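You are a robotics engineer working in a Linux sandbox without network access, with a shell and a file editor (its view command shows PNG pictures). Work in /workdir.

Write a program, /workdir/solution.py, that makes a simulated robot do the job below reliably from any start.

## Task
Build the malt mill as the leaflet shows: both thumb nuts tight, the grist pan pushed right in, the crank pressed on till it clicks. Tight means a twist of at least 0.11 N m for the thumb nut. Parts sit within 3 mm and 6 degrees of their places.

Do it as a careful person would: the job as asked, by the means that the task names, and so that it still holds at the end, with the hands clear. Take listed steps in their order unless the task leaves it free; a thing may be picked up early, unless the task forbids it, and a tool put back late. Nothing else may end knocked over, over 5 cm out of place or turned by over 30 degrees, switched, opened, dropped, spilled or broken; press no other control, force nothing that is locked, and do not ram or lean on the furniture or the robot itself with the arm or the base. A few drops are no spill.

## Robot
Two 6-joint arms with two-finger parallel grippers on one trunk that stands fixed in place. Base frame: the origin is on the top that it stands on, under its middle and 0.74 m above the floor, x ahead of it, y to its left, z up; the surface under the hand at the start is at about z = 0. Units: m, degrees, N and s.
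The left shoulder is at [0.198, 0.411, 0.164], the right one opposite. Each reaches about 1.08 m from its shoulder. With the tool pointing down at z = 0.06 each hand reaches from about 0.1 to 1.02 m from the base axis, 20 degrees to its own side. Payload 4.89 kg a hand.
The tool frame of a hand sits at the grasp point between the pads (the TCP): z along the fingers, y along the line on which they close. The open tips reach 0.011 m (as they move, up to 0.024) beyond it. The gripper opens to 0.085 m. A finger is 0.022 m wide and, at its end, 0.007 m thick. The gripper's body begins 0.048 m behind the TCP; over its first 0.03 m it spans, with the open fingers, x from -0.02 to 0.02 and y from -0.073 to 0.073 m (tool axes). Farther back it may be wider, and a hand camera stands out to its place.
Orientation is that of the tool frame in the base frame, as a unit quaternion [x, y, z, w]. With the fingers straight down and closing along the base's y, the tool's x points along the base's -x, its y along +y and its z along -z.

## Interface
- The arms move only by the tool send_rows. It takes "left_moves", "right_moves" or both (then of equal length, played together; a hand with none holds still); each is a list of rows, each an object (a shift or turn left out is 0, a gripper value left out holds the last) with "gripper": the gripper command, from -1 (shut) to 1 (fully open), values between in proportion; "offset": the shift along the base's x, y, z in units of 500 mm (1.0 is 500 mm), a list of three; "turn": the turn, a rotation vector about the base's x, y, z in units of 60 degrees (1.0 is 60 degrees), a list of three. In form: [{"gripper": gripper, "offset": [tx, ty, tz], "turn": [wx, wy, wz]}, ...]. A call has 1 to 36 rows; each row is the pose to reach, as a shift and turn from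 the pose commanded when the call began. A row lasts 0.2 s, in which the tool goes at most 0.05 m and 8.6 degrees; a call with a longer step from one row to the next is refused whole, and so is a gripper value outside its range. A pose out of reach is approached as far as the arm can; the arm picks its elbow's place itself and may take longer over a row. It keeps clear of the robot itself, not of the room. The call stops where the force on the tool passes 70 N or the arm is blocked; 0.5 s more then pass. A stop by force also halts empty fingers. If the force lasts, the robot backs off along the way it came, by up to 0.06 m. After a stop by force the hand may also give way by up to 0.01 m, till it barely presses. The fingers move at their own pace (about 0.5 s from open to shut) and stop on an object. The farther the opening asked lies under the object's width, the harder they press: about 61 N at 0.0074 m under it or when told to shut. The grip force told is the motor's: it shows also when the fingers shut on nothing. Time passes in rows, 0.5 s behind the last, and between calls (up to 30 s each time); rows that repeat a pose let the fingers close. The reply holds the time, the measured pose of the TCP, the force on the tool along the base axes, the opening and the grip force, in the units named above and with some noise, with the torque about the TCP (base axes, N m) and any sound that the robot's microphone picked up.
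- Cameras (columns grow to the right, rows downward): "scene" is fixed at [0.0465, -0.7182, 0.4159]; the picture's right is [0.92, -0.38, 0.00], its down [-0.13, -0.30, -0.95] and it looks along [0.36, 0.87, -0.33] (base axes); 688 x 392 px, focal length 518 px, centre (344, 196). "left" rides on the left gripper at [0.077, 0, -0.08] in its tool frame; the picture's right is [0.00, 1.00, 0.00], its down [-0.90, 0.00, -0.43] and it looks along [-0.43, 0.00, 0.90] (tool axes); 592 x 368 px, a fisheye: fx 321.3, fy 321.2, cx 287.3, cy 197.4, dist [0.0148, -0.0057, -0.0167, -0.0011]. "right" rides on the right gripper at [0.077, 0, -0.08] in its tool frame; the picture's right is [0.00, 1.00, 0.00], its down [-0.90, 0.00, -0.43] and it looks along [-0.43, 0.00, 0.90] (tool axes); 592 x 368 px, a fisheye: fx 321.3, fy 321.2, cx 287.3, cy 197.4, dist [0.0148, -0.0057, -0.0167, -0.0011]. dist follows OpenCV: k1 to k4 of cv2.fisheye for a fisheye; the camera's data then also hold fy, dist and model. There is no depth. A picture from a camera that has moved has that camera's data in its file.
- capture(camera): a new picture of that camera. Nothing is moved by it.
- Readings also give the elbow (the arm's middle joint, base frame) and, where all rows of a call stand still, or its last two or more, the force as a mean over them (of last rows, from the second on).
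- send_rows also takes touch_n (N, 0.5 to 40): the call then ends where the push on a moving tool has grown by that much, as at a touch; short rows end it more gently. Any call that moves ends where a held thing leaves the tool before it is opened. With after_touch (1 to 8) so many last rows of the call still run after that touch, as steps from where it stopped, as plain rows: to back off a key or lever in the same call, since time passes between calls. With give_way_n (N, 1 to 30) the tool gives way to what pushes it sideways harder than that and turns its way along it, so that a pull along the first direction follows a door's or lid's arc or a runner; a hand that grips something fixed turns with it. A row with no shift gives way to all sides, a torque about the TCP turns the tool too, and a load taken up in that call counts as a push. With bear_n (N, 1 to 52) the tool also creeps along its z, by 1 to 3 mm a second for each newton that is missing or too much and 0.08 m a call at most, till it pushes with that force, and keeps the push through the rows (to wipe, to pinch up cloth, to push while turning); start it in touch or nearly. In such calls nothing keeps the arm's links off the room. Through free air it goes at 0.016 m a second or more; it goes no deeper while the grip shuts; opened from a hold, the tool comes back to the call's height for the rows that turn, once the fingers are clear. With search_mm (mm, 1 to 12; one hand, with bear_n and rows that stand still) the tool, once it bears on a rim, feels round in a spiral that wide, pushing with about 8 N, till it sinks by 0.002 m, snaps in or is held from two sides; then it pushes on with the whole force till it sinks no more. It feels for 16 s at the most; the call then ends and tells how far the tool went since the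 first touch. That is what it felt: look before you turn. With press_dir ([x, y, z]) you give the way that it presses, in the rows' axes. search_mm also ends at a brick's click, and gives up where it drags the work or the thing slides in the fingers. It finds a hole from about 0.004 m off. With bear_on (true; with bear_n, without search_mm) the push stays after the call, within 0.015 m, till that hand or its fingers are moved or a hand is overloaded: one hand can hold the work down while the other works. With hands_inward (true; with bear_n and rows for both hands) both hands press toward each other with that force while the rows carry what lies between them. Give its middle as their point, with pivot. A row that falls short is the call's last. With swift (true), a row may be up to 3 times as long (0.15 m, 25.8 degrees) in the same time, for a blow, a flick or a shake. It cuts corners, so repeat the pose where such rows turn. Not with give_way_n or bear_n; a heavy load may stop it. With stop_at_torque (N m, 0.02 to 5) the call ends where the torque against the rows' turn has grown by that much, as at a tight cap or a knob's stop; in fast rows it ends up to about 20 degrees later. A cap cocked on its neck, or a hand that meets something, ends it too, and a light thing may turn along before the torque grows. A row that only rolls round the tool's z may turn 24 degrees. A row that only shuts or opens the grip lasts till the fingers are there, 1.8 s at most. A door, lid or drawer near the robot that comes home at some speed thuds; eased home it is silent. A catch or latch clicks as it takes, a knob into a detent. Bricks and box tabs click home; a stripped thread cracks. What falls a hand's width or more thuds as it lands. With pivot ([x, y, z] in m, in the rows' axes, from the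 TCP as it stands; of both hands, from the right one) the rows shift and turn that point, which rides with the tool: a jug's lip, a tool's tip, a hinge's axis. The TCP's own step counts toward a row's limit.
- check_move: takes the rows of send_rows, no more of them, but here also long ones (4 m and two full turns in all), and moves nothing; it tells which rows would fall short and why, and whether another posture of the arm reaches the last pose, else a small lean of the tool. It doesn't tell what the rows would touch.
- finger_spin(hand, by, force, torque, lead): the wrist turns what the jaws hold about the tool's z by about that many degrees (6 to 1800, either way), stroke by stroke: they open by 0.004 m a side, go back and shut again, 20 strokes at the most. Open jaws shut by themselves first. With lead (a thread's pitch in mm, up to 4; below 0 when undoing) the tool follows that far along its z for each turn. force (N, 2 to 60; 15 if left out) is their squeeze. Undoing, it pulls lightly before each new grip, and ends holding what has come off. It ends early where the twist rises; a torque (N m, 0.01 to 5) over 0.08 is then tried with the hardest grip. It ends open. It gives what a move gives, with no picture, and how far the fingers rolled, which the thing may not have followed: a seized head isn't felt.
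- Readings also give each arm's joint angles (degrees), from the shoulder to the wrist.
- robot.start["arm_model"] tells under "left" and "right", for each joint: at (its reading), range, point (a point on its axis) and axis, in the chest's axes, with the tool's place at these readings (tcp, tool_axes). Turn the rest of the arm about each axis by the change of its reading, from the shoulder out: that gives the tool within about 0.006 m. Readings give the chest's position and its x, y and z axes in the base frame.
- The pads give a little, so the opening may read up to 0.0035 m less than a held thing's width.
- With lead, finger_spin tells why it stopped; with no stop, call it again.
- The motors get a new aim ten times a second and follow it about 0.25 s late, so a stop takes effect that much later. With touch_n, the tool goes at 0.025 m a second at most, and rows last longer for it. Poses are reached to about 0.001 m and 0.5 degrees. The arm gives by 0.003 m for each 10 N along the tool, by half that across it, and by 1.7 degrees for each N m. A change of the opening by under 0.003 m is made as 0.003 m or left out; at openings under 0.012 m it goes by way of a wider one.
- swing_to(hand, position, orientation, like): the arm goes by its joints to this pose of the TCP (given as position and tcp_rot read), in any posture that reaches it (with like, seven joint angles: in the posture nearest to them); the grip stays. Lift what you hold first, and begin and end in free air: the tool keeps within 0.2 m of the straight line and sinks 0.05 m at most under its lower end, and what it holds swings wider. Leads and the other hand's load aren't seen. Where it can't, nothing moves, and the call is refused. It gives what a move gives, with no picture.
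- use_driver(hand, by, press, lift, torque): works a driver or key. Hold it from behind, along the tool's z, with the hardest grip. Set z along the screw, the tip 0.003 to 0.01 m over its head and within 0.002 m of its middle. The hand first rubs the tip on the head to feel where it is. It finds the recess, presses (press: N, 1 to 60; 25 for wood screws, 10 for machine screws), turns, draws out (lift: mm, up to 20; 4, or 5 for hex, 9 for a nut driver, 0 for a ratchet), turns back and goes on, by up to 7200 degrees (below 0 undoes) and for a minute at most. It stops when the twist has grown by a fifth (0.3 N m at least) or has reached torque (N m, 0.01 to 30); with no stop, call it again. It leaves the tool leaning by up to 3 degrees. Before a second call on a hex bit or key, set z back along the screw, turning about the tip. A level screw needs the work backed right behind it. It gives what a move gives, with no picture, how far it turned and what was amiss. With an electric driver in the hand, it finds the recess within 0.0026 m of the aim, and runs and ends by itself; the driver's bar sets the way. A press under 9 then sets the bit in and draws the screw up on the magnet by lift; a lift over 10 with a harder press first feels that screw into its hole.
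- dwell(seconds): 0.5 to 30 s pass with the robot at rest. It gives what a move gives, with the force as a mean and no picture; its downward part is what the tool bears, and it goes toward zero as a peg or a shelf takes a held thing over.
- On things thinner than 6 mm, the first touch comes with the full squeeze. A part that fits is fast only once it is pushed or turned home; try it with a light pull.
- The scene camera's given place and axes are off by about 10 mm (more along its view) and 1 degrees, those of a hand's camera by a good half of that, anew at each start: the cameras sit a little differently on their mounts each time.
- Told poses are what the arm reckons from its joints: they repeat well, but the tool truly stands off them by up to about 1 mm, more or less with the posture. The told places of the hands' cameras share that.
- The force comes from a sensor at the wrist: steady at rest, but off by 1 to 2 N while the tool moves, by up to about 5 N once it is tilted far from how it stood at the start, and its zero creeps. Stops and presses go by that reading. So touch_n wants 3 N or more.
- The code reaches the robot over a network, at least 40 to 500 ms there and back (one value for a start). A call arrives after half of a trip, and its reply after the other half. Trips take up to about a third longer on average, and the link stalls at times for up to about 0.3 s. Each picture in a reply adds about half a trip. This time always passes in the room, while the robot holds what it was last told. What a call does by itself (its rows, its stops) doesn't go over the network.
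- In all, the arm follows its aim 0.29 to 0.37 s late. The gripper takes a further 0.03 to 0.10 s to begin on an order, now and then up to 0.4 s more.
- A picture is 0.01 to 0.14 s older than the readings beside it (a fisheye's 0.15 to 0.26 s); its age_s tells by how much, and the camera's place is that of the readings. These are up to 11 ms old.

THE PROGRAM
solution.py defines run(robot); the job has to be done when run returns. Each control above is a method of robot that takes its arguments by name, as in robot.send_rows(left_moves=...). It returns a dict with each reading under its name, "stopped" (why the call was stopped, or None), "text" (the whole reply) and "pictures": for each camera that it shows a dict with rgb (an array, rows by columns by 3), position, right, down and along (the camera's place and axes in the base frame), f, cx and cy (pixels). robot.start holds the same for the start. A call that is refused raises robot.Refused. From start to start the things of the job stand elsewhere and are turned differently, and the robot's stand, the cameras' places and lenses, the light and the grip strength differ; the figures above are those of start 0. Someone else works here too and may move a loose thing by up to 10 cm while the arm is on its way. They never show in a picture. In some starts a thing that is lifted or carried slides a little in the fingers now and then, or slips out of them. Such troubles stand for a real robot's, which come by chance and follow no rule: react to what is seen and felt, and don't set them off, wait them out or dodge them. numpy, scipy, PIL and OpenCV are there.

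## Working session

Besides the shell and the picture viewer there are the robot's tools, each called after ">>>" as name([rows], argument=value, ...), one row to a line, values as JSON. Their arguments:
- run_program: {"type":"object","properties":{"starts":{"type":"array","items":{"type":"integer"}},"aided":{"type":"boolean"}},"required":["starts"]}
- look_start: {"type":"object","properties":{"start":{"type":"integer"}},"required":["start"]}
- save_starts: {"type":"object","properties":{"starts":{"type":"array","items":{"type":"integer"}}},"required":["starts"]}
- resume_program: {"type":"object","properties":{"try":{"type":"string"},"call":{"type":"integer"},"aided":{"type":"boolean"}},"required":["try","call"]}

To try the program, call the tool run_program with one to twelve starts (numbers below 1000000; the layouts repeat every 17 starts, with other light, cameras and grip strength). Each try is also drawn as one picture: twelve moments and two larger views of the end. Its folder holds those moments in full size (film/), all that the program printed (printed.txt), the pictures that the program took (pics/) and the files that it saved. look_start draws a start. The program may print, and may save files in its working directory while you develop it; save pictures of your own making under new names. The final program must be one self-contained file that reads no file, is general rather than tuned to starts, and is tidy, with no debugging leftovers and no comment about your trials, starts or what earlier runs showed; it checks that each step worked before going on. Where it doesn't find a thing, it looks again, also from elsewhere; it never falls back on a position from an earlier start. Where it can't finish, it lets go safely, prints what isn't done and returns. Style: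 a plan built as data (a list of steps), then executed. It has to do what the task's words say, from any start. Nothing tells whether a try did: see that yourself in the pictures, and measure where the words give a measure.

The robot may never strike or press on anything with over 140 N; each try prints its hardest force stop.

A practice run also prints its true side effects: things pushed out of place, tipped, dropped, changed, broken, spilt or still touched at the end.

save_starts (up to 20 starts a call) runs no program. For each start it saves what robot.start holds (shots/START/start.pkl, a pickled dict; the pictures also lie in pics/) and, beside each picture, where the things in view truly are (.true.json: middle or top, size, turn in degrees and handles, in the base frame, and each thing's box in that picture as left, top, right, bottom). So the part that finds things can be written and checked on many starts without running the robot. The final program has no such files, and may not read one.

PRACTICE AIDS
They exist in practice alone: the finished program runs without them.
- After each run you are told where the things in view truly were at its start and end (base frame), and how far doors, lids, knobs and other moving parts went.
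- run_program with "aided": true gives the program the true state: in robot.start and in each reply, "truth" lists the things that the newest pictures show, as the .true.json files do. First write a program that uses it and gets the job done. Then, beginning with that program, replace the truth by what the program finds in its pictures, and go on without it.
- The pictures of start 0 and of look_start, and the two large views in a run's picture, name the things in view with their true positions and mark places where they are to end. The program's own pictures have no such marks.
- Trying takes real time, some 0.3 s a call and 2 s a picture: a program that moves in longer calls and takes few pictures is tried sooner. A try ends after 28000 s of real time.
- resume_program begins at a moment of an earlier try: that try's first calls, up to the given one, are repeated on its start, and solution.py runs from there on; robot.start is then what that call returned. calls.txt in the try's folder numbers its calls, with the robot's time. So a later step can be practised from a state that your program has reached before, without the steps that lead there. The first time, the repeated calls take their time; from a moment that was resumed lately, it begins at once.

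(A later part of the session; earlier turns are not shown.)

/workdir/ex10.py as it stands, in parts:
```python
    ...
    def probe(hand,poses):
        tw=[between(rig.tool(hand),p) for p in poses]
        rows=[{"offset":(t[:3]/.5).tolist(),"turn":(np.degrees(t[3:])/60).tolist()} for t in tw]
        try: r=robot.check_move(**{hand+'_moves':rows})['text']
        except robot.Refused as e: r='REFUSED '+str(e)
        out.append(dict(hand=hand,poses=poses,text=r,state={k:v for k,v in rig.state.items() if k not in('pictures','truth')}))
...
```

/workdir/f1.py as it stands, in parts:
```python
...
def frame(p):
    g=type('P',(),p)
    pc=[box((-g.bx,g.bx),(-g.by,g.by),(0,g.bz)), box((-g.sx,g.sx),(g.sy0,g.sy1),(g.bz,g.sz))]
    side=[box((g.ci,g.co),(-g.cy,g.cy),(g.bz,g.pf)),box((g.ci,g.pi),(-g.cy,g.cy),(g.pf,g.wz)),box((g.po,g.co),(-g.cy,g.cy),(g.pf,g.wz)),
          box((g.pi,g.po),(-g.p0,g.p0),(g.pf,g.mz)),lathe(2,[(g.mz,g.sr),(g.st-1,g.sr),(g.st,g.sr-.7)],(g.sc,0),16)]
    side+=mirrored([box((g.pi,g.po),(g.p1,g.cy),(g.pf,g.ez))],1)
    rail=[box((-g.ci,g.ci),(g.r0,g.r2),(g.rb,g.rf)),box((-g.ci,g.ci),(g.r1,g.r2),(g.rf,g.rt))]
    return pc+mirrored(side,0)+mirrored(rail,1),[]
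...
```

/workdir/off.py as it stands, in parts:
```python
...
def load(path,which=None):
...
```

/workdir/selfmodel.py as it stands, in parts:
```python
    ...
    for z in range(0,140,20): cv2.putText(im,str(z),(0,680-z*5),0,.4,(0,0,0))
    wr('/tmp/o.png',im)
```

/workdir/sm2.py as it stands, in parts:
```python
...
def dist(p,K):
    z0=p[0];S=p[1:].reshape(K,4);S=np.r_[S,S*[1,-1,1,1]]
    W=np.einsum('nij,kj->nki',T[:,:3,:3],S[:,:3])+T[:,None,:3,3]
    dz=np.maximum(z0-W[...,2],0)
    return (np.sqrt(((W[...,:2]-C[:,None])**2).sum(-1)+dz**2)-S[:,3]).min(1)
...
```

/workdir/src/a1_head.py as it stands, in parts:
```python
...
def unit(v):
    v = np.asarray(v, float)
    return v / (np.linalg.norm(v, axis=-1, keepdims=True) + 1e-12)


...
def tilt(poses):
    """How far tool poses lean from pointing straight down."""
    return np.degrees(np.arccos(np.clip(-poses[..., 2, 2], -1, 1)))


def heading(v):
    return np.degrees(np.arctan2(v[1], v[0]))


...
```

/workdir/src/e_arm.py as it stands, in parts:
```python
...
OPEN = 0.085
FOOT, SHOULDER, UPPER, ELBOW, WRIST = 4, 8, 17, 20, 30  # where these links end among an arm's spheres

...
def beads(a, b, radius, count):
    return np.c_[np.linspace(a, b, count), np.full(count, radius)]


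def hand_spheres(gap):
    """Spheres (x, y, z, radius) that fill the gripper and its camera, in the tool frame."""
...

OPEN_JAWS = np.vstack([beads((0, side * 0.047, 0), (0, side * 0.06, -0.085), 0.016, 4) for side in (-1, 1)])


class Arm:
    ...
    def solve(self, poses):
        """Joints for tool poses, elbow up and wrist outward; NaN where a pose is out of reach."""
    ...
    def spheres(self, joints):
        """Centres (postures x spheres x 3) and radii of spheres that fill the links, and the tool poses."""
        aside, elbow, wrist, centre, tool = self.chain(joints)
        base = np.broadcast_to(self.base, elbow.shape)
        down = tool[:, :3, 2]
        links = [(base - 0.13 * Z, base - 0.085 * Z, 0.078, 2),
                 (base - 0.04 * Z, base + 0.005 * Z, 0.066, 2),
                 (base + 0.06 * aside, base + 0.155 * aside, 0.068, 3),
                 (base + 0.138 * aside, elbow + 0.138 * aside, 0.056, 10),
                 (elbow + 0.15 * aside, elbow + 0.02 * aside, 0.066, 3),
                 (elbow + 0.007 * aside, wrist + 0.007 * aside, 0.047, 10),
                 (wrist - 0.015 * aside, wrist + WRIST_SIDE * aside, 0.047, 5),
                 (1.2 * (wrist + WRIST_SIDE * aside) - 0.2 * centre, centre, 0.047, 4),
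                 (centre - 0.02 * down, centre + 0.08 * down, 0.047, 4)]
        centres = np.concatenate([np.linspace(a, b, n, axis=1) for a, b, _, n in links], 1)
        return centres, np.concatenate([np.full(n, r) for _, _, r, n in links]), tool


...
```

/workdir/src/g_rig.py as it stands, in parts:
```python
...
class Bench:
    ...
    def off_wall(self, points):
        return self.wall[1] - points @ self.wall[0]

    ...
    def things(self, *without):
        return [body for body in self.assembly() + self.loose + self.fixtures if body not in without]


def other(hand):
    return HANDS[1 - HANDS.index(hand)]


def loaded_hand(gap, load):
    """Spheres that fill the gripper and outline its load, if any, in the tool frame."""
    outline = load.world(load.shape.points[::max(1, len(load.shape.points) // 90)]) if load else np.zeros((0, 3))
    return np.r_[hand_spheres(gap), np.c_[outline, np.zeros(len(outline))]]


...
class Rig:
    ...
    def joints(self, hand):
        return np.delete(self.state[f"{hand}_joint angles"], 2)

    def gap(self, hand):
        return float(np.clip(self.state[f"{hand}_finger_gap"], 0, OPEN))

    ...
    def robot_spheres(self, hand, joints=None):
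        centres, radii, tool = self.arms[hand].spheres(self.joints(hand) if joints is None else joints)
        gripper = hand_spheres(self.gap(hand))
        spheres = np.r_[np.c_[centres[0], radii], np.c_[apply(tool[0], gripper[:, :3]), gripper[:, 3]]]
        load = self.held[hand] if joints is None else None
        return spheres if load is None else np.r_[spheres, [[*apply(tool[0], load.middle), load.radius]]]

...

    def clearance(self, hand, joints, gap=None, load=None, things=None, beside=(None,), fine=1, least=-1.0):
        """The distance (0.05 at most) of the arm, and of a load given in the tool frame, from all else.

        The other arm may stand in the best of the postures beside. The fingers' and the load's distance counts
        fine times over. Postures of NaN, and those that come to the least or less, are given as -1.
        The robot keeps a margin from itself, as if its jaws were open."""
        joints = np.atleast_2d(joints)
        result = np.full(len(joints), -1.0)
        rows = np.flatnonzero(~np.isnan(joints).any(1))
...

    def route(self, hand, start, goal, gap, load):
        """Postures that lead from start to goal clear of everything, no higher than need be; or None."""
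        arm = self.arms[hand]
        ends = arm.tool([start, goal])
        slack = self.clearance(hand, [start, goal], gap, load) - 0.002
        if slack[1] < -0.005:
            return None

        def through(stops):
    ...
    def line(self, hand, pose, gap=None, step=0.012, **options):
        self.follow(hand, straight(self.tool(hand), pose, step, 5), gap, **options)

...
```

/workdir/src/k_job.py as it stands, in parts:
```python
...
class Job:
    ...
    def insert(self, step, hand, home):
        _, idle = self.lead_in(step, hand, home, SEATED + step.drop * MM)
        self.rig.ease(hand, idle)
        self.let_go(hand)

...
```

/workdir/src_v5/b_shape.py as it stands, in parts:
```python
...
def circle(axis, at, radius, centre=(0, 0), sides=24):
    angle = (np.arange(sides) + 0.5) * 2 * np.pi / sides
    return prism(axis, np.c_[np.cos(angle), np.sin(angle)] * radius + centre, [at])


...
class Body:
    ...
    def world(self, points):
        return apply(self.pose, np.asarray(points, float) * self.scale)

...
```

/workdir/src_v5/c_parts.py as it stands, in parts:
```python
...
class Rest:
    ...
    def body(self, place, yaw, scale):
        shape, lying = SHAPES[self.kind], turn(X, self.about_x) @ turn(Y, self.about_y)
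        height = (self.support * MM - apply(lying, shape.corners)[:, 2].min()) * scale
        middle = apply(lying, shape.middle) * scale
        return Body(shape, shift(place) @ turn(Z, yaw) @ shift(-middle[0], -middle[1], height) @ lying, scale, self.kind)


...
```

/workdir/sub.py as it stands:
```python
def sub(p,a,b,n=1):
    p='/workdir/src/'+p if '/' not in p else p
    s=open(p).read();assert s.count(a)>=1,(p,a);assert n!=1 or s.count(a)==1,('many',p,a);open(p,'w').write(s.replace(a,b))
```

```bash
cd /workdir && cat ex10.py | head -60; python3 - <<'EOF'
import sys;sys.path.insert(0,'/workdir')
import pickle
D=pickle.load(open('/workdir/runs/019_start0/probe.pkl','rb'))
for o in D['out'][:6]: print(len(o['poses']),o['text'][:700].replace('\n',' | '));print()
EOF
```

```text
def run(robot):
    import re
    bench=Bench(unseen=.15);rig=Rig(robot,bench);out=[];rnd=np.random.default_rng(int(abs(robot.start['left_position'][0])*1e4))
    def probe(hand,poses):
        tw=[between(rig.tool(hand),p) for p in poses]
        rows=[{"offset":(t[:3]/.5).tolist(),"turn":(np.degrees(t[3:])/60).tolist()} for t in tw]
        try: r=robot.check_move(**{hand+'_moves':rows})['text']
        except robot.Refused as e: r='REFUSED '+str(e)
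        out.append(dict(hand=hand,poses=poses,text=r,state={k:v for k,v in rig.state.items() if k not in('pictures','truth')}))
    for hand in HANDS:
        s=-rig.arms[hand].side
        rig.travel(other(hand),PARKINGS[2])
        for gap in (.036,.02):
            rig.reach(hand,shift(.3+gap,0,.3)@DOWN,gap)
            for k in range(36):
                c=np.array([(.06,.42*s),(.06,-.42*s),(0,0)][k%3])
                a=rnd.uniform(-60,60)+[-35*s,35*s,0][k%3];d=turn(Z,a)[:2,0]
                for _ in range(50):
                    R=turn(unit(np.r_[rnd.normal(size=2),0]),rnd.choice([0,0,15,30]))@turn(Z,rnd.uniform(-150,150))@DOWN;z=rnd.choice([.02,.02,.04,.1])
                    P=[shift(*(c+r*d),z)@R for r in np.arange(.33,.03,-.005)]
                    Q=rig.arms[hand].solve(P);bench.unseen=-1;C=rig.clearance(hand,Q,things=[MAST]);bench.unseen=.15
                    n=np.argmax(C<-.02) if (C<-.02).any() else len(C)
                    if n>5 and C[n-1]<.0 and C[0]>.04: break
                else: continue
                probe(hand,[shift(0,0,.12)@P[0],P[0],P[n-1]])
    pickle.dump(dict(out=out,start=robot.start),open('probe.pkl','wb'))
27 left hand would fall short: row 23, 24, 25, 26, 27 (row 23: the arm would meet the robot's body; short by 0.007 m and 0.0 degrees; no clear posture reaches the last pose from here)

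21 left hand would fall short: row 19, 20, 21 (row 19: the arm would meet the robot's body; short by 0.009 m and 0.0 degrees; no clear posture reaches the last pose from here; it does with the tool turned by [15.0, -2.0, 3.0] degrees about the base axes)

28 left hand would fall short: row 25, 26, 27, 28 (row 25: the arm would meet the robot's body; short by 0.004 m and 0.0 degrees; no clear posture reaches the last pose from here)

25 left hand would fall short: row 22, 23, 24, 25 (row 22: the arm would meet the robot's body; short by 0.009 m and 0.0 degrees; no clear posture reaches the last pose from here; it does with the tool turned by [-16.0, 25.0, 6.0] degrees about the base axes)

29 left hand would fall short: row 26, 27, 28, 29 (row 26: the arm would meet the robot's body; short by 0.006 m and 0.0 degrees; no clear posture reaches the last pose from here)

20 left hand would fall short: row 11, 12, 13, 14, 15, 16, 17, 18, 19, 20 (row 11: joint 6 at its end (1 is at the shoulder); short by 0.01 m and 62.0 degrees; no clear posture reaches the last pose from here; it does with the tool turned by [-12.0, 8.0, 1.0] degrees about the base axes)
```

```bash
cd /workdir && cat > sm3.py <<'EOF'
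from selfmodel import *
D=[b for b in B if 'body' in b['why'] and abs(b['T'][1,3])>.2]
T=np.array([b['T'] for b in D]);C=np.c_[np.full(len(T),.06),.42*np.sign(T[:,1,3])]
p=np.r_[72,0,32,-4,123,27,0,-131,182]*1e-3
def dist(p,K):
    z0=p[0];S=p[1:].reshape(K,4);S=np.r_[S,S*[1,-1,1,1]]
    W=np.einsum('nij,kj->nki',T[:,:3,:3],S[:,:3])+T[:,None,:3,3]
    dz=np.maximum(z0-W[...,2],0)
    return (np.sqrt(((W[...,:2]-C[:,None])**2).sum(-1)+dz**2)-S[:,3])
d=dist(p,2);r=d.min(1);k=d.argmin(1)%2
az=np.array([heading(t[:2,3]-c)*np.sign(c[1]) for t,c in zip(T,C)])
own=np.array([(b['hand']=='left')==(b['T'][1,3]>0) for b in D])
im=np.full((700,1500,3),255,np.uint8)
for i in range(len(D)):
    col=[(255,0,0),(0,0,255),(255,150,0),(0,180,180)][k[i]+2*own[i]]
    y=int(350-r[i]*6000)
    cv2.circle(im,(int(250+az[i]*2),y),3,col,-1);cv2.circle(im,(int(520+T[i,2,3]*3000),y),3,col,-1);cv2.circle(im,(int(1020+tilt(T[i])*7),y),3,col,-1)
for v in range(-50,51,10): cv2.line(im,(0,350-v*6),(1500,350-v*6),(200,200,200));cv2.putText(im,str(v),(0,350-v*6),0,.4,(0,0,0))
wr('/tmp/o.png',im);print(own.sum(),Counter(np.round(b['state'][other(b['hand'])+'_joint angles'][0],-1) for b in D))
EOF
python3 sm3.py
```

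```text
263 Counter({np.float64(-150.0): 385})
```

View /tmp/o.png

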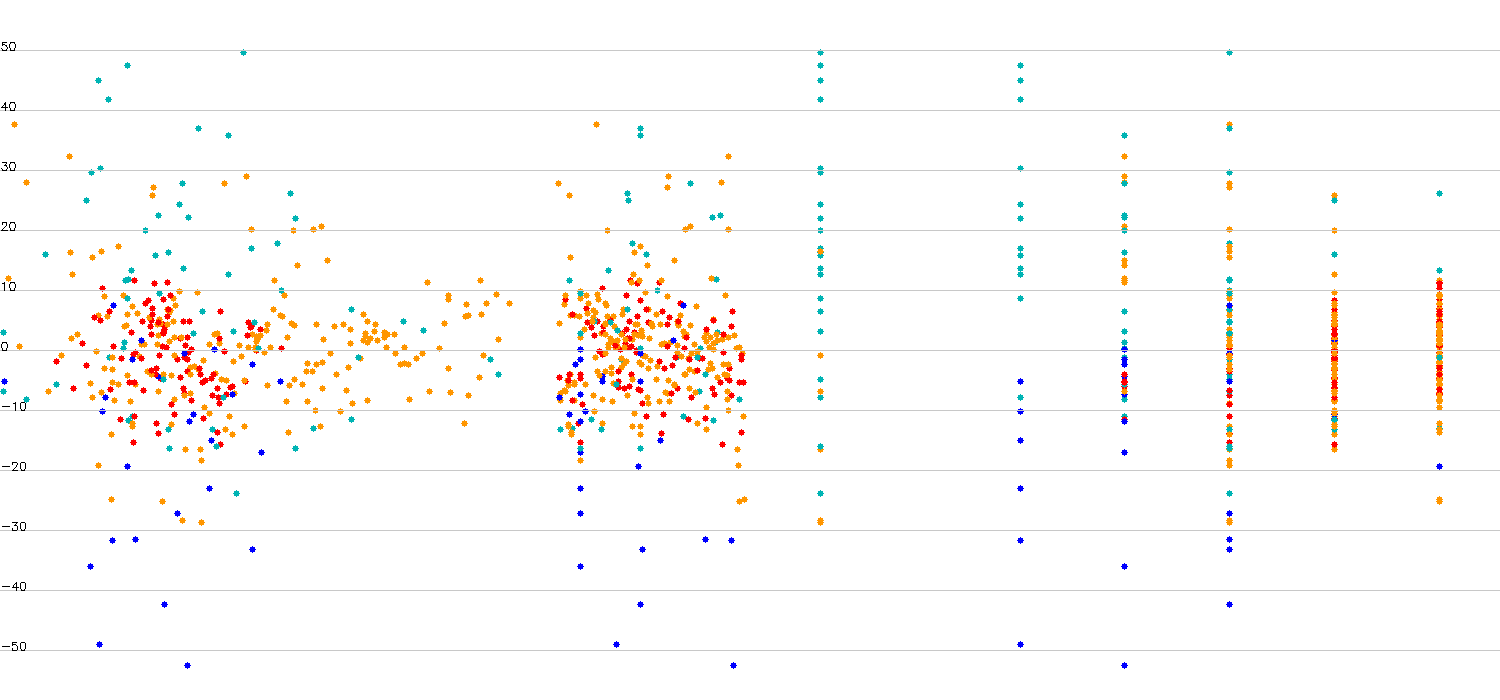

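```bash
cd /workdir && cat > sm4.py <<'EOF'
from selfmodel import *
from scipy.optimize import least_squares
D=[b for b in B if 'body' in b['why'] and abs(b['T'][1,3])>.2 and tilt(b['T'])>20]
T=np.array([b['T'] for b in D]);sg=np.sign(T[:,1,3]);C=np.c_[np.full(len(T),.06),.42*sg,0*sg]
def sdf(W,p,kind):
    W=(W-C[:,None])*np.c_[1+0*sg,sg,1+0*sg][:,None]-[p[3],p[4],0]
    dz=abs(W[...,2]-p[1])-abs(p[2])
    if kind=='box': q=np.stack([abs(W[...,0])-p[0],abs(W[...,1])-p[0],dz],-1)
    else: q=np.stack([np.hypot(W[...,0],W[...,1])-p[0],dz],-1)
    return np.linalg.norm(np.maximum(q,0),axis=-1)+np.minimum(q.max(-1),0)
def dist(p,K,kind):
    if K: S=p[5:].reshape(K,4);S=np.r_[S,S*[1,-1,1,1]]
    else: S=hand_spheres(.085)+[0,0,0,p[5]]
    W=np.einsum('nij,kj->nki',T[:,:3,:3],S[:,:3])+T[:,None,:3,3]
    return (sdf(W,p,kind)-S[:,3]).min(1)
rng=np.random.default_rng(0)
if __name__=='__main__':
 for kind in('box','cyl'):
  for K in(0,2,3,4):
    best=None
    for t in range(4 if K==0 else 20):
        p=np.r_[rng.uniform(.02,.08),.05,rng.uniform(.01,.05),0,0,np.c_[rng.normal(0.01,.03,K),abs(rng.normal(0,.03,K)),rng.uniform(-.14,.01,K),rng.uniform(.03,.08,K)].ravel() if K else .02]
        r=least_squares(dist,p,args=(K,kind),loss='soft_l1',f_scale=.002,max_nfev=60)
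        if best is None or r.cost<best.cost: best=r
    print(kind,K,np.percentile(best.fun*1e3,[2,10,25,50,75,90,98]).round(1),(best.x*1e3).round().astype(int).tolist())
EOF
timeout 550 python3 sm4.py
```

```text
box 0 [-17.3 -10.   -5.3  -0.2   4.9  12.5  25.9] [6, 65, 0, -6, -1, 98]
box 2 [-5.6 -4.3 -2.6 -0.2  3.2  7.7 30.1] [15307, 35, 3255, 11984, 11092, -39, 31, 10, -3250, 13, -24, 11, -3249]
box 3 [-17.7 -10.1  -5.    0.3   4.1   8.1  27.9] [9, 121, 57, -3, 0, 0, 45, -48, 120, 123, 60, -51, 43, 0, 30, 7, 106]
box 4 [-16.6  -9.   -5.3   0.3   4.1   8.   22.5] [5, 69, 0, -6, 0, -3, 46, -43, 125, 185, 64, -42, 89, -3, 5, -118, 84, 0, 30, 5, 115]
cyl 0 [-16.1  -9.8  -4.6   0.1   4.2  10.2  23.3] [190, 71, 111, -5, -2, -85]
cyl 2 [-12.6  -8.2  -4.6   0.    3.3   7.6  20.8] [335, 67, 245, -4, -1, 0, 31, -2, -210, 21, 10, -206, -103]
cyl 3 [-13.   -8.4  -4.2   0.2   3.1   6.9  17. ] [165, 66, 75, -4, -1, 0, 31, -2, -41, 127, 29, 14, -65, 20, 72, -438, 278]
cyl 4 [-12.5  -8.4  -4.3   0.1   3.1   6.9  15. ] [142, 66, -51, -4, -1, 137, 33, 19, -40, -180, 149, -107, 63, 64, 29, -98, -12, 0, 31, -2, -17]
```

```bash
cd /workdir && cat > sm5.py <<'EOF'
from selfmodel import *
from scipy.optimize import least_squares
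D=[b for b in B if 'body' in b['why'] and abs(b['T'][1,3])>.2 and b['run'][2]=='9']
T=np.array([b['T'] for b in D]);sg=np.sign(T[:,1,3]);C=np.c_[np.full(len(T),.06),.42*sg,0*sg]
own=np.array([(b['hand']=='left')==(b['T'][1,3]>0) for b in D]);gap=np.array([b['state'][b['hand']+'_finger_gap'] for b in D])
def dist(p,full=False):
    S=p[4:].reshape(-1,4);S=np.r_[S,S*[1,-1,1,1]]
    W=np.einsum('nij,kj->nki',T[:,:3,:3],S[:,:3])+T[:,None,:3,3]-C[:,None]
    d=np.minimum(np.linalg.norm(W-p[0]*Z,axis=-1)-.096,np.linalg.norm(W-p[1]*Z,axis=-1)-p[2])-S[:,3]
    return d if full else d.min(1)
p0=np.r_[66,130,70,0, 0,31,0,24, 0,45,-45,25, 0,0,-100,45, 80,0,-90,25, -43,0,-95,22, 0,0,-170,45]*1e-3
rng=np.random.default_rng(0);best=None
for t in range(30):
    r=least_squares(lambda p:np.r_[dist(p),.1*(p-p0)],p0+rng.normal(0,.008,len(p0)),loss='soft_l1',f_scale=.002,max_nfev=60)
    if best is None or r.cost<best.cost: best=r
d=dist(best.x,True);res=d.min(1);k=d.argmin(1)%6
print((best.x[:4]*1e3).round(),(best.x[4:].reshape(-1,4)*1e3).round().tolist(),np.bincount(k))
for name,m in(('all',res<9),('own',own),('other',~own),('gap small',gap<.05),('gap big',gap>.05),('left base',sg>0),('right base',sg<0),*[(j,k==j) for j in range(6)]):
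    if m.any(): print(name,m.sum(),np.percentile(res[m]*1e3,[2,10,25,50,75,90,98]).round(1))
W=np.einsum('nji,nj->ni',T[:,:3,:3],C+.066*Z-T[:,:3,3])
im=np.full((800,1200,3),255,np.uint8)
for w,r_ in zip(W,res):
    u=unit(w);col=tuple(int(c) for c in cv2.applyColorMap(np.uint8([[np.clip(128+r_*8000,0,255)]]),cv2.COLORMAP_JET)[0,0][::-1])
    th=np.degrees(np.arccos(u[2]));ph=np.arctan2(abs(u[1]),u[0]);cv2.circle(im,(int(600+5*th*np.cos(ph)),int(700-5*th*np.sin(ph))),6,col,-1)
wr('/tmp/o.png',im)
EOF
timeout 550 python3 sm5.py
```

```text
[ 67. 156.  54.  -0.] [[-1.0, 33.0, 3.0, 22.0], [2.0, 70.0, -29.0, 8.0], [0.0, -0.0, -100.0, 45.0], [149.0, -60.0, -18.0, -35.0], [-55.0, 3.0, -95.0, 30.0], [-0.0, -0.0, -170.0, 45.0]] [259  41   0  27   5]
all 332 [-17.3  -9.3  -5.5  -0.    3.9   8.   24.2]
own 224 [-16.1  -8.8  -4.7   0.6   4.6   8.4  28. ]
other 108 [-17.4  -9.7  -5.9  -0.5   2.9   6.1  10.2]
gap small 87 [-16.5 -12.8  -7.2  -0.6   4.4  10.2  23.8]
gap big 245 [-17.5  -8.4  -4.6   0.2   3.8   6.7  24.6]
left base 154 [-14.3  -8.4  -3.8   0.6   4.6   9.1  27.4]
right base 178 [-17.7 -10.5  -6.1  -0.5   3.6   6.6  17.4]
0 259 [-14.   -8.5  -5.5  -0.2   4.    7.1  23.5]
1 41 [-17.4 -15.5  -3.4   0.1   4.2  16.2  24.2]
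3 27 [-25.6 -14.2  -4.4   0.2   3.2   8.4  11.2]
4 5 [-9.2 -7.8 -5.  -0.1 12.  21.4 26.4]
```

View /tmp/o.png

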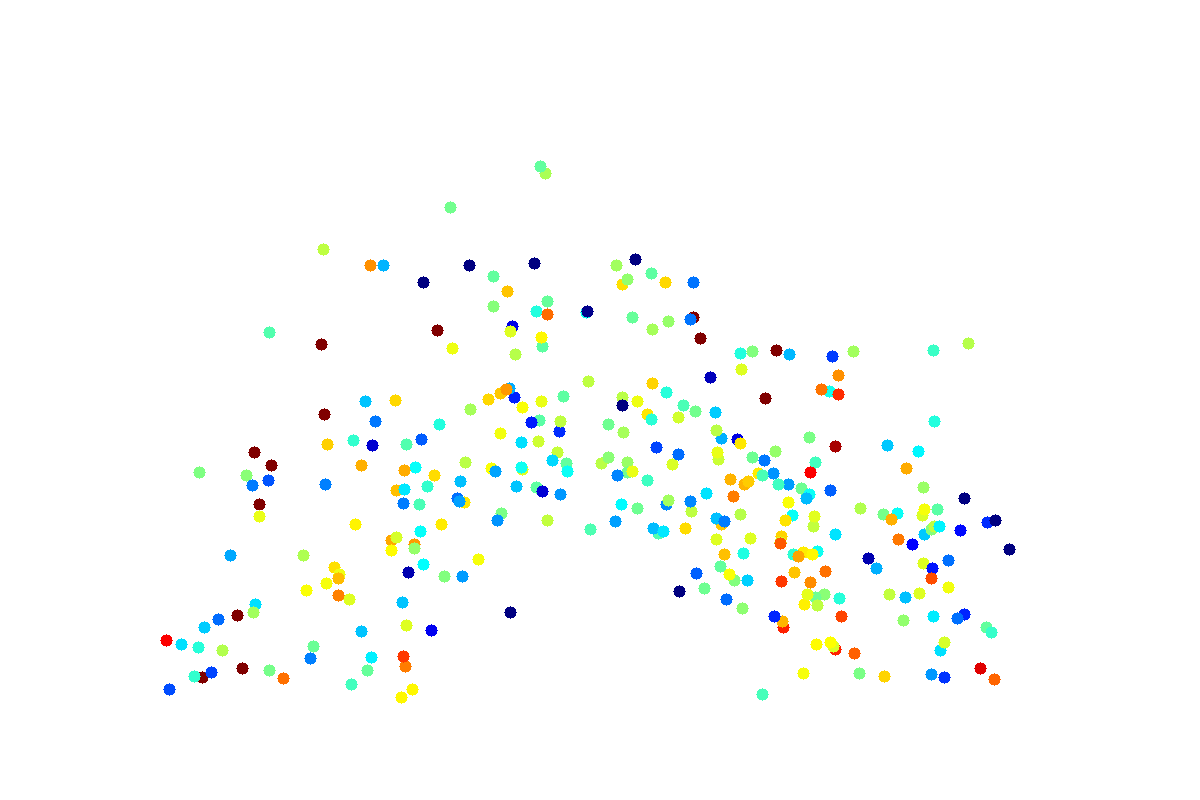

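```bash
cd /workdir && cat > sm6.py <<'EOF'
from selfmodel import *
D=[b for b in B if 'body' in b['why'] and abs(b['T'][1,3])>.2 and b['run'][2]=='9' and tilt(b['T'])>40]
T=np.array([b['T'] for b in D]);sg=np.sign(T[:,1,3]);C=np.c_[np.full(len(T),.06),.42*sg,0*sg]
S=np.array([[0,.033,.003],[0,-.033,.003]])
W=np.einsum('nij,kj->nki',T[:,:3,:3],S)+T[:,None,:3,3]-C[:,None]
d=np.linalg.norm(W-.067*Z,axis=-1);W=W[np.arange(len(W)),d.argmin(1)];res=d.min(1)-.118
im=np.full((800,1400,3),255,np.uint8)
for w,r_,s in zip(W,res,sg):
    col=tuple(int(c) for c in cv2.applyColorMap(np.uint8([[np.clip(128+r_*9000,0,255)]]),cv2.COLORMAP_JET)[0,0][::-1])
    cv2.circle(im,(int(400+2*heading(w)),int((380 if s>0 else 780)-w[2]*2500)),5,col,-1)
    cv2.circle(im,(int(800+(np.hypot(*w[:2])-.06)*6000),int(750-w[2]*5000)),4,(255,0,0) if s>0 else (0,0,255),-1)
wr('/tmp/o.png',im)
EOF
timeout 550 python3 sm6.py
```

```text
(no output)
```

View /tmp/o.png

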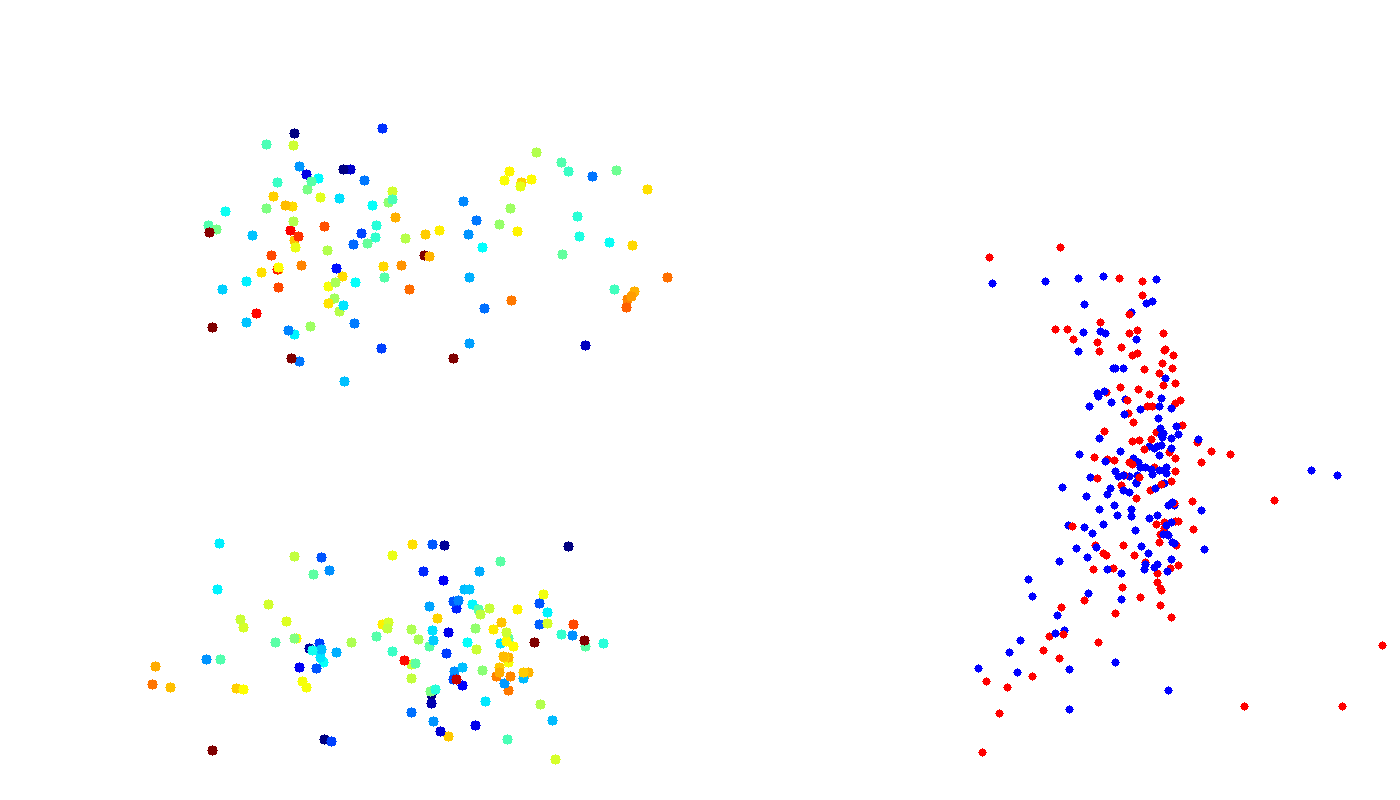

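```bash
cd /workdir && cat > sm7.py <<'EOF'
from selfmodel import *
from scipy.optimize import least_squares
D=[b for b in B if 'body' in b['why'] and abs(b['T'][1,3])>.2 and b['run'][2]=='9' and tilt(b['T'])>35]
T=np.array([b['T'] for b in D]);sg=np.sign(T[:,1,3]);C=np.c_[np.full(len(T),.06),.42*sg,0*sg]
def dist(p,K,mir):
    Bd=p[:4*K].reshape(K,4);S=p[4*K:].reshape(-1,4);S=np.r_[S,S*[1,-1,1,1]]
    W=np.einsum('nij,kj->nki',T[:,:3,:3],S[:,:3])+T[:,None,:3,3]-C[:,None]
    if mir: W[...,1]*=sg[:,None]
    return (np.linalg.norm(W[:,:,None]-Bd[:,:3],axis=-1)-Bd[:,3]-S[:,3,None]).min((1,2))
rng=np.random.default_rng(0)
for mir in(0,1):
  for K in(4,6):
    best=None
    for t in range(14):
        a=rng.uniform(0,6.3)+np.arange(K)*6.283/K
        p0=np.r_[np.c_[50*np.cos(a),50*np.sin(a),rng.uniform(40,80,K),np.full(K,55)].ravel(),0,38,0,18,0,55,-40,18]*1e-3
        r=least_squares(lambda p:np.r_[dist(p,K,mir),.05*(p-p0)],p0,loss='soft_l1',f_scale=.002,max_nfev=50)
        if best is None or r.cost<best.cost: best=r
    print(mir,K,np.percentile(dist(best.x,K,mir)*1e3,[2,10,25,50,75,90,98]).round(1),(best.x.reshape(-1,4)*1e3).round().astype(int).tolist())
EOF
timeout 550 python3 sm7.py
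```

```text
0 4 [-11.9  -6.   -2.3  -0.1   3.1   6.1  19.5] [[71, 2, 59, 32], [5, 25, 62, 77], [-32, -29, 44, 64], [16, -34, 58, 64], [0, 30, 7, 18], [5, 48, -60, 38]]
0 6 [-11.5  -4.8  -2.2   0.    2.3   4.7  16.8] [[-32, 36, 57, 70], [-31, -63, 53, 48], [22, -47, 59, 63], [65, -38, 46, 33], [71, 2, 60, 43], [23, 43, 60, 66], [0, 32, 8, 5], [7, 51, -60, 25]]
1 4 [-10.4  -5.3  -1.7  -0.    1.8   4.1  18.3] [[57, 8, 60, 53], [19, 43, 68, 62], [-35, 41, 57, 61], [25, -42, 55, 62], [1, 32, 5, 11], [2, 44, -77, 43]]
1 6 [-9.5 -4.5 -1.7 -0.   2.   4.3 13.6] [[34, -48, 54, 44], [56, 8, 60, 47], [19, 43, 66, 55], [-36, 51, 47, 42], [-32, 28, 65, 64], [-84, -55, 53, 83], [1, 32, 6, 18], [0, 51, -36, 22]]
```

```bash
cd /workdir && cat > e_.py <<'EOF'
from sub import sub
sub('e_arm.py','''OPEN_JAWS = np.vstack([beads((0, side * 0.047, 0), (0, side * 0.06, -0.085), 0.016, 4) for side in (-1, 1)])
''','''# The spheres that the robot allows for its hand, whatever the opening, when it keeps clear of itself.
BULK = np.vstack([*(beads((0, side * 0.033, 0.003), (0, side * 0.05, -0.038), 0.02, 3) for side in (-1, 1)),
                  beads((0, -0.048, -0.078), (0, 0.048, -0.078), 0.028, 3), beads((0, 0, -0.112), (0, 0, -0.145), 0.045, 2),
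                  beads((0.082, 0, -0.09), (-0.045, 0, -0.1), 0.028, 4)])
''')
sub('e_arm.py','''        links = [(base - 0.13 * Z, base - 0.085 * Z, 0.078, 2),
                 (base - 0.04 * Z, base + 0.005 * Z, 0.066, 2),''','''        links = [(base - 0.102 * Z, base, 0.076, 1),
                 (base - 0.145 * Z, base + 0.005 * Z, 0.066, 4),''')
sub('e_arm.py','= 4, 8, 17, 20, 30 ','= 5, 9, 18, 21, 31 ')
s=open('src/g_rig.py').read()
a=s.index('    def clearance(');b=s.index('    def route(')
s=s[:a]+'''    def arm_spheres(self, hand, joints, carried):
        """Centres (postures x spheres x 3) and radii of the links' spheres and of those carried in the tool frame."""
        links, radii, tools = self.arms[hand].spheres(joints)
        centres = np.einsum("nij,kj->nki", tools[:, :3, :3], carried[:, :3]) + tools[:, None, :3, 3]
        return np.concatenate([links, centres], 1), np.r_[radii, carried[:, 3]]

    def off_itself(self, hand, joints, load=None, beside=(None,)):
        """About how much farther from itself the robot is than it has to keep.
        The other arm may stand in the best of the postures beside."""
        carried = np.r_[BULK, outline(load)[::3]]
        centres, radii = self.arm_spheres(hand, joints, carried)
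        gaps = [np.full(len(centres), -1.0)]
        for posture in beside:
            tight = gaps[0] < 0.07
            far = self.robot_spheres(other(hand), posture)
            far = np.r_[far[(far[:, 3] > 0.015) | (np.arange(len(far)) % 4 == 0)], [self.scene_camera]]
            nearest = (cdist(centres[tight].reshape(-1, 3), far[:, :3]) - far[:, 3]).min(1, initial=1)
            gaps[0][tight] = np.maximum(gaps[0][tight], (nearest.reshape(-1, len(radii)) - radii).min(1, initial=1))
        for own, limb in ((slice(UPPER), slice(WRIST, None)), (slice(UPPER, WRIST - 2), slice(-len(carried), None))):
            distances = np.linalg.norm(centres[:, limb, None] - centres[:, None, own], axis=3)
            gaps.append((distances - radii[own] - radii[limb, None]).min((1, 2)))
        return np.min(gaps, 0) - 0.015

    def clearance(self, hand, joints, gap=None, load=None, things=None, beside=(None,), fine=1, least=-1.0):
        """The distance (0.05 at most) of the arm, and of a load given in the tool frame, from all else.

        The fingers' and the load's distance counts fine times over. Postures of NaN, and those that come to
        the least or less, are given as -1."""
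        joints = np.atleast_2d(joints)
        result = np.full(len(joints), -1.0)
        rows = np.flatnonzero(~np.isnan(joints).any(1))
        if not len(rows):
            return result
        centres, radii = self.arm_spheres(hand, joints[rows], loaded_hand(self.gap(hand) if gap is None else gap, load))
        index = np.arange(len(radii))
        times = np.where(radii < 0.009, fine, 1)
        bonus = np.select([index < FOOT, index < SHOULDER, radii > 0.045], [1, 0.012, -0.003])  # the first only turn on the spot

        def from_room():
            floor = self.bench.table + self.bench.unseen * (index >= ELBOW)
            return ((np.minimum(centres[..., 2] - floor, self.bench.off_wall(centres)) - radii + bonus) * times).min(1)

        def from_body(body):
            return ((body.clearance(centres, np.broadcast_to(radii, centres.shape[:2])) + bonus) * times).min(1)

        def from_itself():
            return self.off_itself(hand, joints[rows], load, beside)

        bodies = (self.bench.things() if things is None else things) + self.plates
        free = np.full(len(rows), 0.05)
        for test in [from_room, *(partial(from_body, body) for body in bodies), from_itself]:
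            free = np.minimum(free, test())
            keep = free > least
            rows, centres, free = rows[keep], centres[keep], free[keep]
            if not len(rows):
                break
        result[rows] = free
        return result

'''+s[b:]
open('src/g_rig.py','w').write(s)
sub('g_rig.py','''def loaded_hand(gap, load):
    """Spheres that fill the gripper and outline its load, if any, in the tool frame."""
    outline = load.world(load.shape.points[::max(1, len(load.shape.points) // 90)]) if load else np.zeros((0, 3))
    return np.r_[hand_spheres(gap), np.c_[outline, np.zeros(len(outline))]]
''','''def outline(load):
    """Spheres of no size along the edges of a load, if there is one."""
    points = load.world(load.shape.points[::max(1, len(load.shape.points) // 90)]) if load else np.zeros((0, 3))
    return np.c_[points, np.zeros(len(points))]


def loaded_hand(gap, load):
    return np.r_[hand_spheres(gap), outline(load)]
''')
EOF
python3 e_.py; grep -n "outline" src/*.py | grep -v g_rig | head -20; cat off.py | head -30
cat > sm8.py <<'EOF'
from selfmodel import *
rows=[]
for b in B:
    rig.state.update(b['state']);q=rig.arms[b['hand']].solve(b['T'])
    if np.isnan(q).any(): continue
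    T=b['T'];rows.append((rig.off_itself(b['hand'],q)[0]*1e3,'body' in b['why'],abs(T[1,3])>.2,(b['hand']=='left')==(T[1,3]>0),tilt(T)))
r=np.array(rows)
for n,m in(('other arm',r[:,1]==0),('own steep',(r[:,1]*r[:,2]*r[:,3]>0)&(r[:,4]>35)),('own vert',(r[:,1]*r[:,2]*r[:,3]>0)&(r[:,4]<35)),('oth steep',(r[:,1]*r[:,2]>r[:,3])&(r[:,4]>35)),('oth vert',(r[:,1]*r[:,2]>r[:,3])&(r[:,4]<35))):
    print(n,m.sum(),np.percentile(r[m,0],[0,2,10,25,50,75,90,98,100]).round())
EOF
./dev.sh ''; python3 sm8.py
```

```text
src/b_shape.py:9:def prism(axis, outline, ends):
src/b_shape.py:10:    """An outline in the two other coordinates, drawn out along an axis (0, 1 or 2)."""
src/b_shape.py:11:    return np.vstack([np.insert(np.asarray(outline, float), axis, end, 1) for end in ends])
src/b_shape.py:33:    Marks are closed outlines drawn on a face, each with that face's normal."""
src/b_shape.py:36:        self.corners = np.vstack(list(pieces) + [outline for outline, _ in marks]) * MM
src/b_shape.py:49:        for outline, normal in marks:
src/b_shape.py:50:            edges += [(first + k, first + (k + 1) % len(outline), normal, normal, False, True)
src/b_shape.py:51:                      for k in range(len(outline))]
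src/b_shape.py:52:            first += len(outline)
src/b_shape.py:68:        self.outlines = [np.r_[piece * MM, points[owner == k]] for k, piece in enumerate(pieces)]
src/d_vision.py:132:            for points in body.shape.outlines:
src/d_vision.py:240:    outlines = [outline for outline in (Outline(body, view, others, 500) for view in views) if len(outline.index) > 5]
src/d_vision.py:241:    if not outlines:
src/d_vision.py:243:    flows = [outline.flow(twists) for outline in outlines]
src/d_vision.py:248:        scores = sum(outline.score(np.tensordot(tries, flow, (1, 1)), blur) for outline, flow in zip(outlines, flows))
src/d_vision.py:261:            outline = Outline(body, view, others)
src/d_vision.py:262:            offset, clear = outline.nearest(reach)
src/d_vision.py:263:            weight = trust(offset, clear, reach) * outline.weight
src/d_vision.py:264:            effect = np.einsum("ikj,ij->ik", outline.flow(twists), outline.across)
src/d_vision.py:273:    outlines = [Outline(body, view, others) for view in views]
# offline helpers: exec the sources, load logs, draw overlays
import sys,pickle,time,glob,json
for f in sorted(glob.glob('/workdir/src/*.py')): exec(compile(open(f).read(),f,'exec'))
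exec(open('/workdir/dev_log.py').read())
sys.path.insert(0,'/workdir')
from tools import wr,tile
def load(path,which=None):
    if not path.endswith('.pkl'): path=f'/workdir/runs/{path}/log.pkl'
    D=pickle.load(open(path,'rb'))
    class R: start=D['start']
    bench=Bench();rig=Rig(R,bench);V=[]
    for i,e in enumerate(D['log']):
        if which is not None and i not in which: V.append(None);continue
        pic=dict(e['pic'])
        if 'png' in pic: pic['rgb']=cv2.imdecode(np.frombuffer(pic['png'],np.uint8),1)
        if 'job' in e: restore(bench,rig,e['job'])
        rig.state.update(e['state']);rig.call=lambda c,**k:dict(pictures={e['cam']:pic})
        v=rig.capture(e['cam']);v.tag=e['tag'];v.hand=e['cam'];v.e=e;v.read=rig.tool(e['cam']);V.append(v)
    if 'end' in D: restore(bench,rig,D['end'])
    for h,m in D.get('mounts',{}).items(): rig.mounts[h].error=m
    return D,rig,V
def all_truth(D,upto=None):
    T={}
    for tr in [D['start'].get('truth') or []]+[e['truth'] or [] for e in D['log'][:upto]]:
        for t in tr:
            T[(t['name'],tuple(np.round(np.array(t['centre'][:2])/.004)))]=t
    return list(T.values())
def overlay(view,bodies,z=3,pad=12,reach=1.5,raw=False,others=()):
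    E=[Outline(b,view,[o for o in bodies if o is not b]+list(others)) for b in bodies]
    px=np.vstack([e.pixels for e in E])
other arm 42 [-23. -22. -20. -17. -13.  -9.  -6.  -4.  -1.]
own steep 166 [-22. -13.  -7.  -0.   4.   9.  12.  14.  17.]
own vert 97 [-25. -22. -19. -12.  -5.  -0.   5.  11.  13.]
oth steep 76 [-14.  -8.  -2.   2.   7.  10.  13.  16.  18.]
oth vert 46 [-11. -10.  -6.  -4.  -0.   5.  10.  12.  15.]
```

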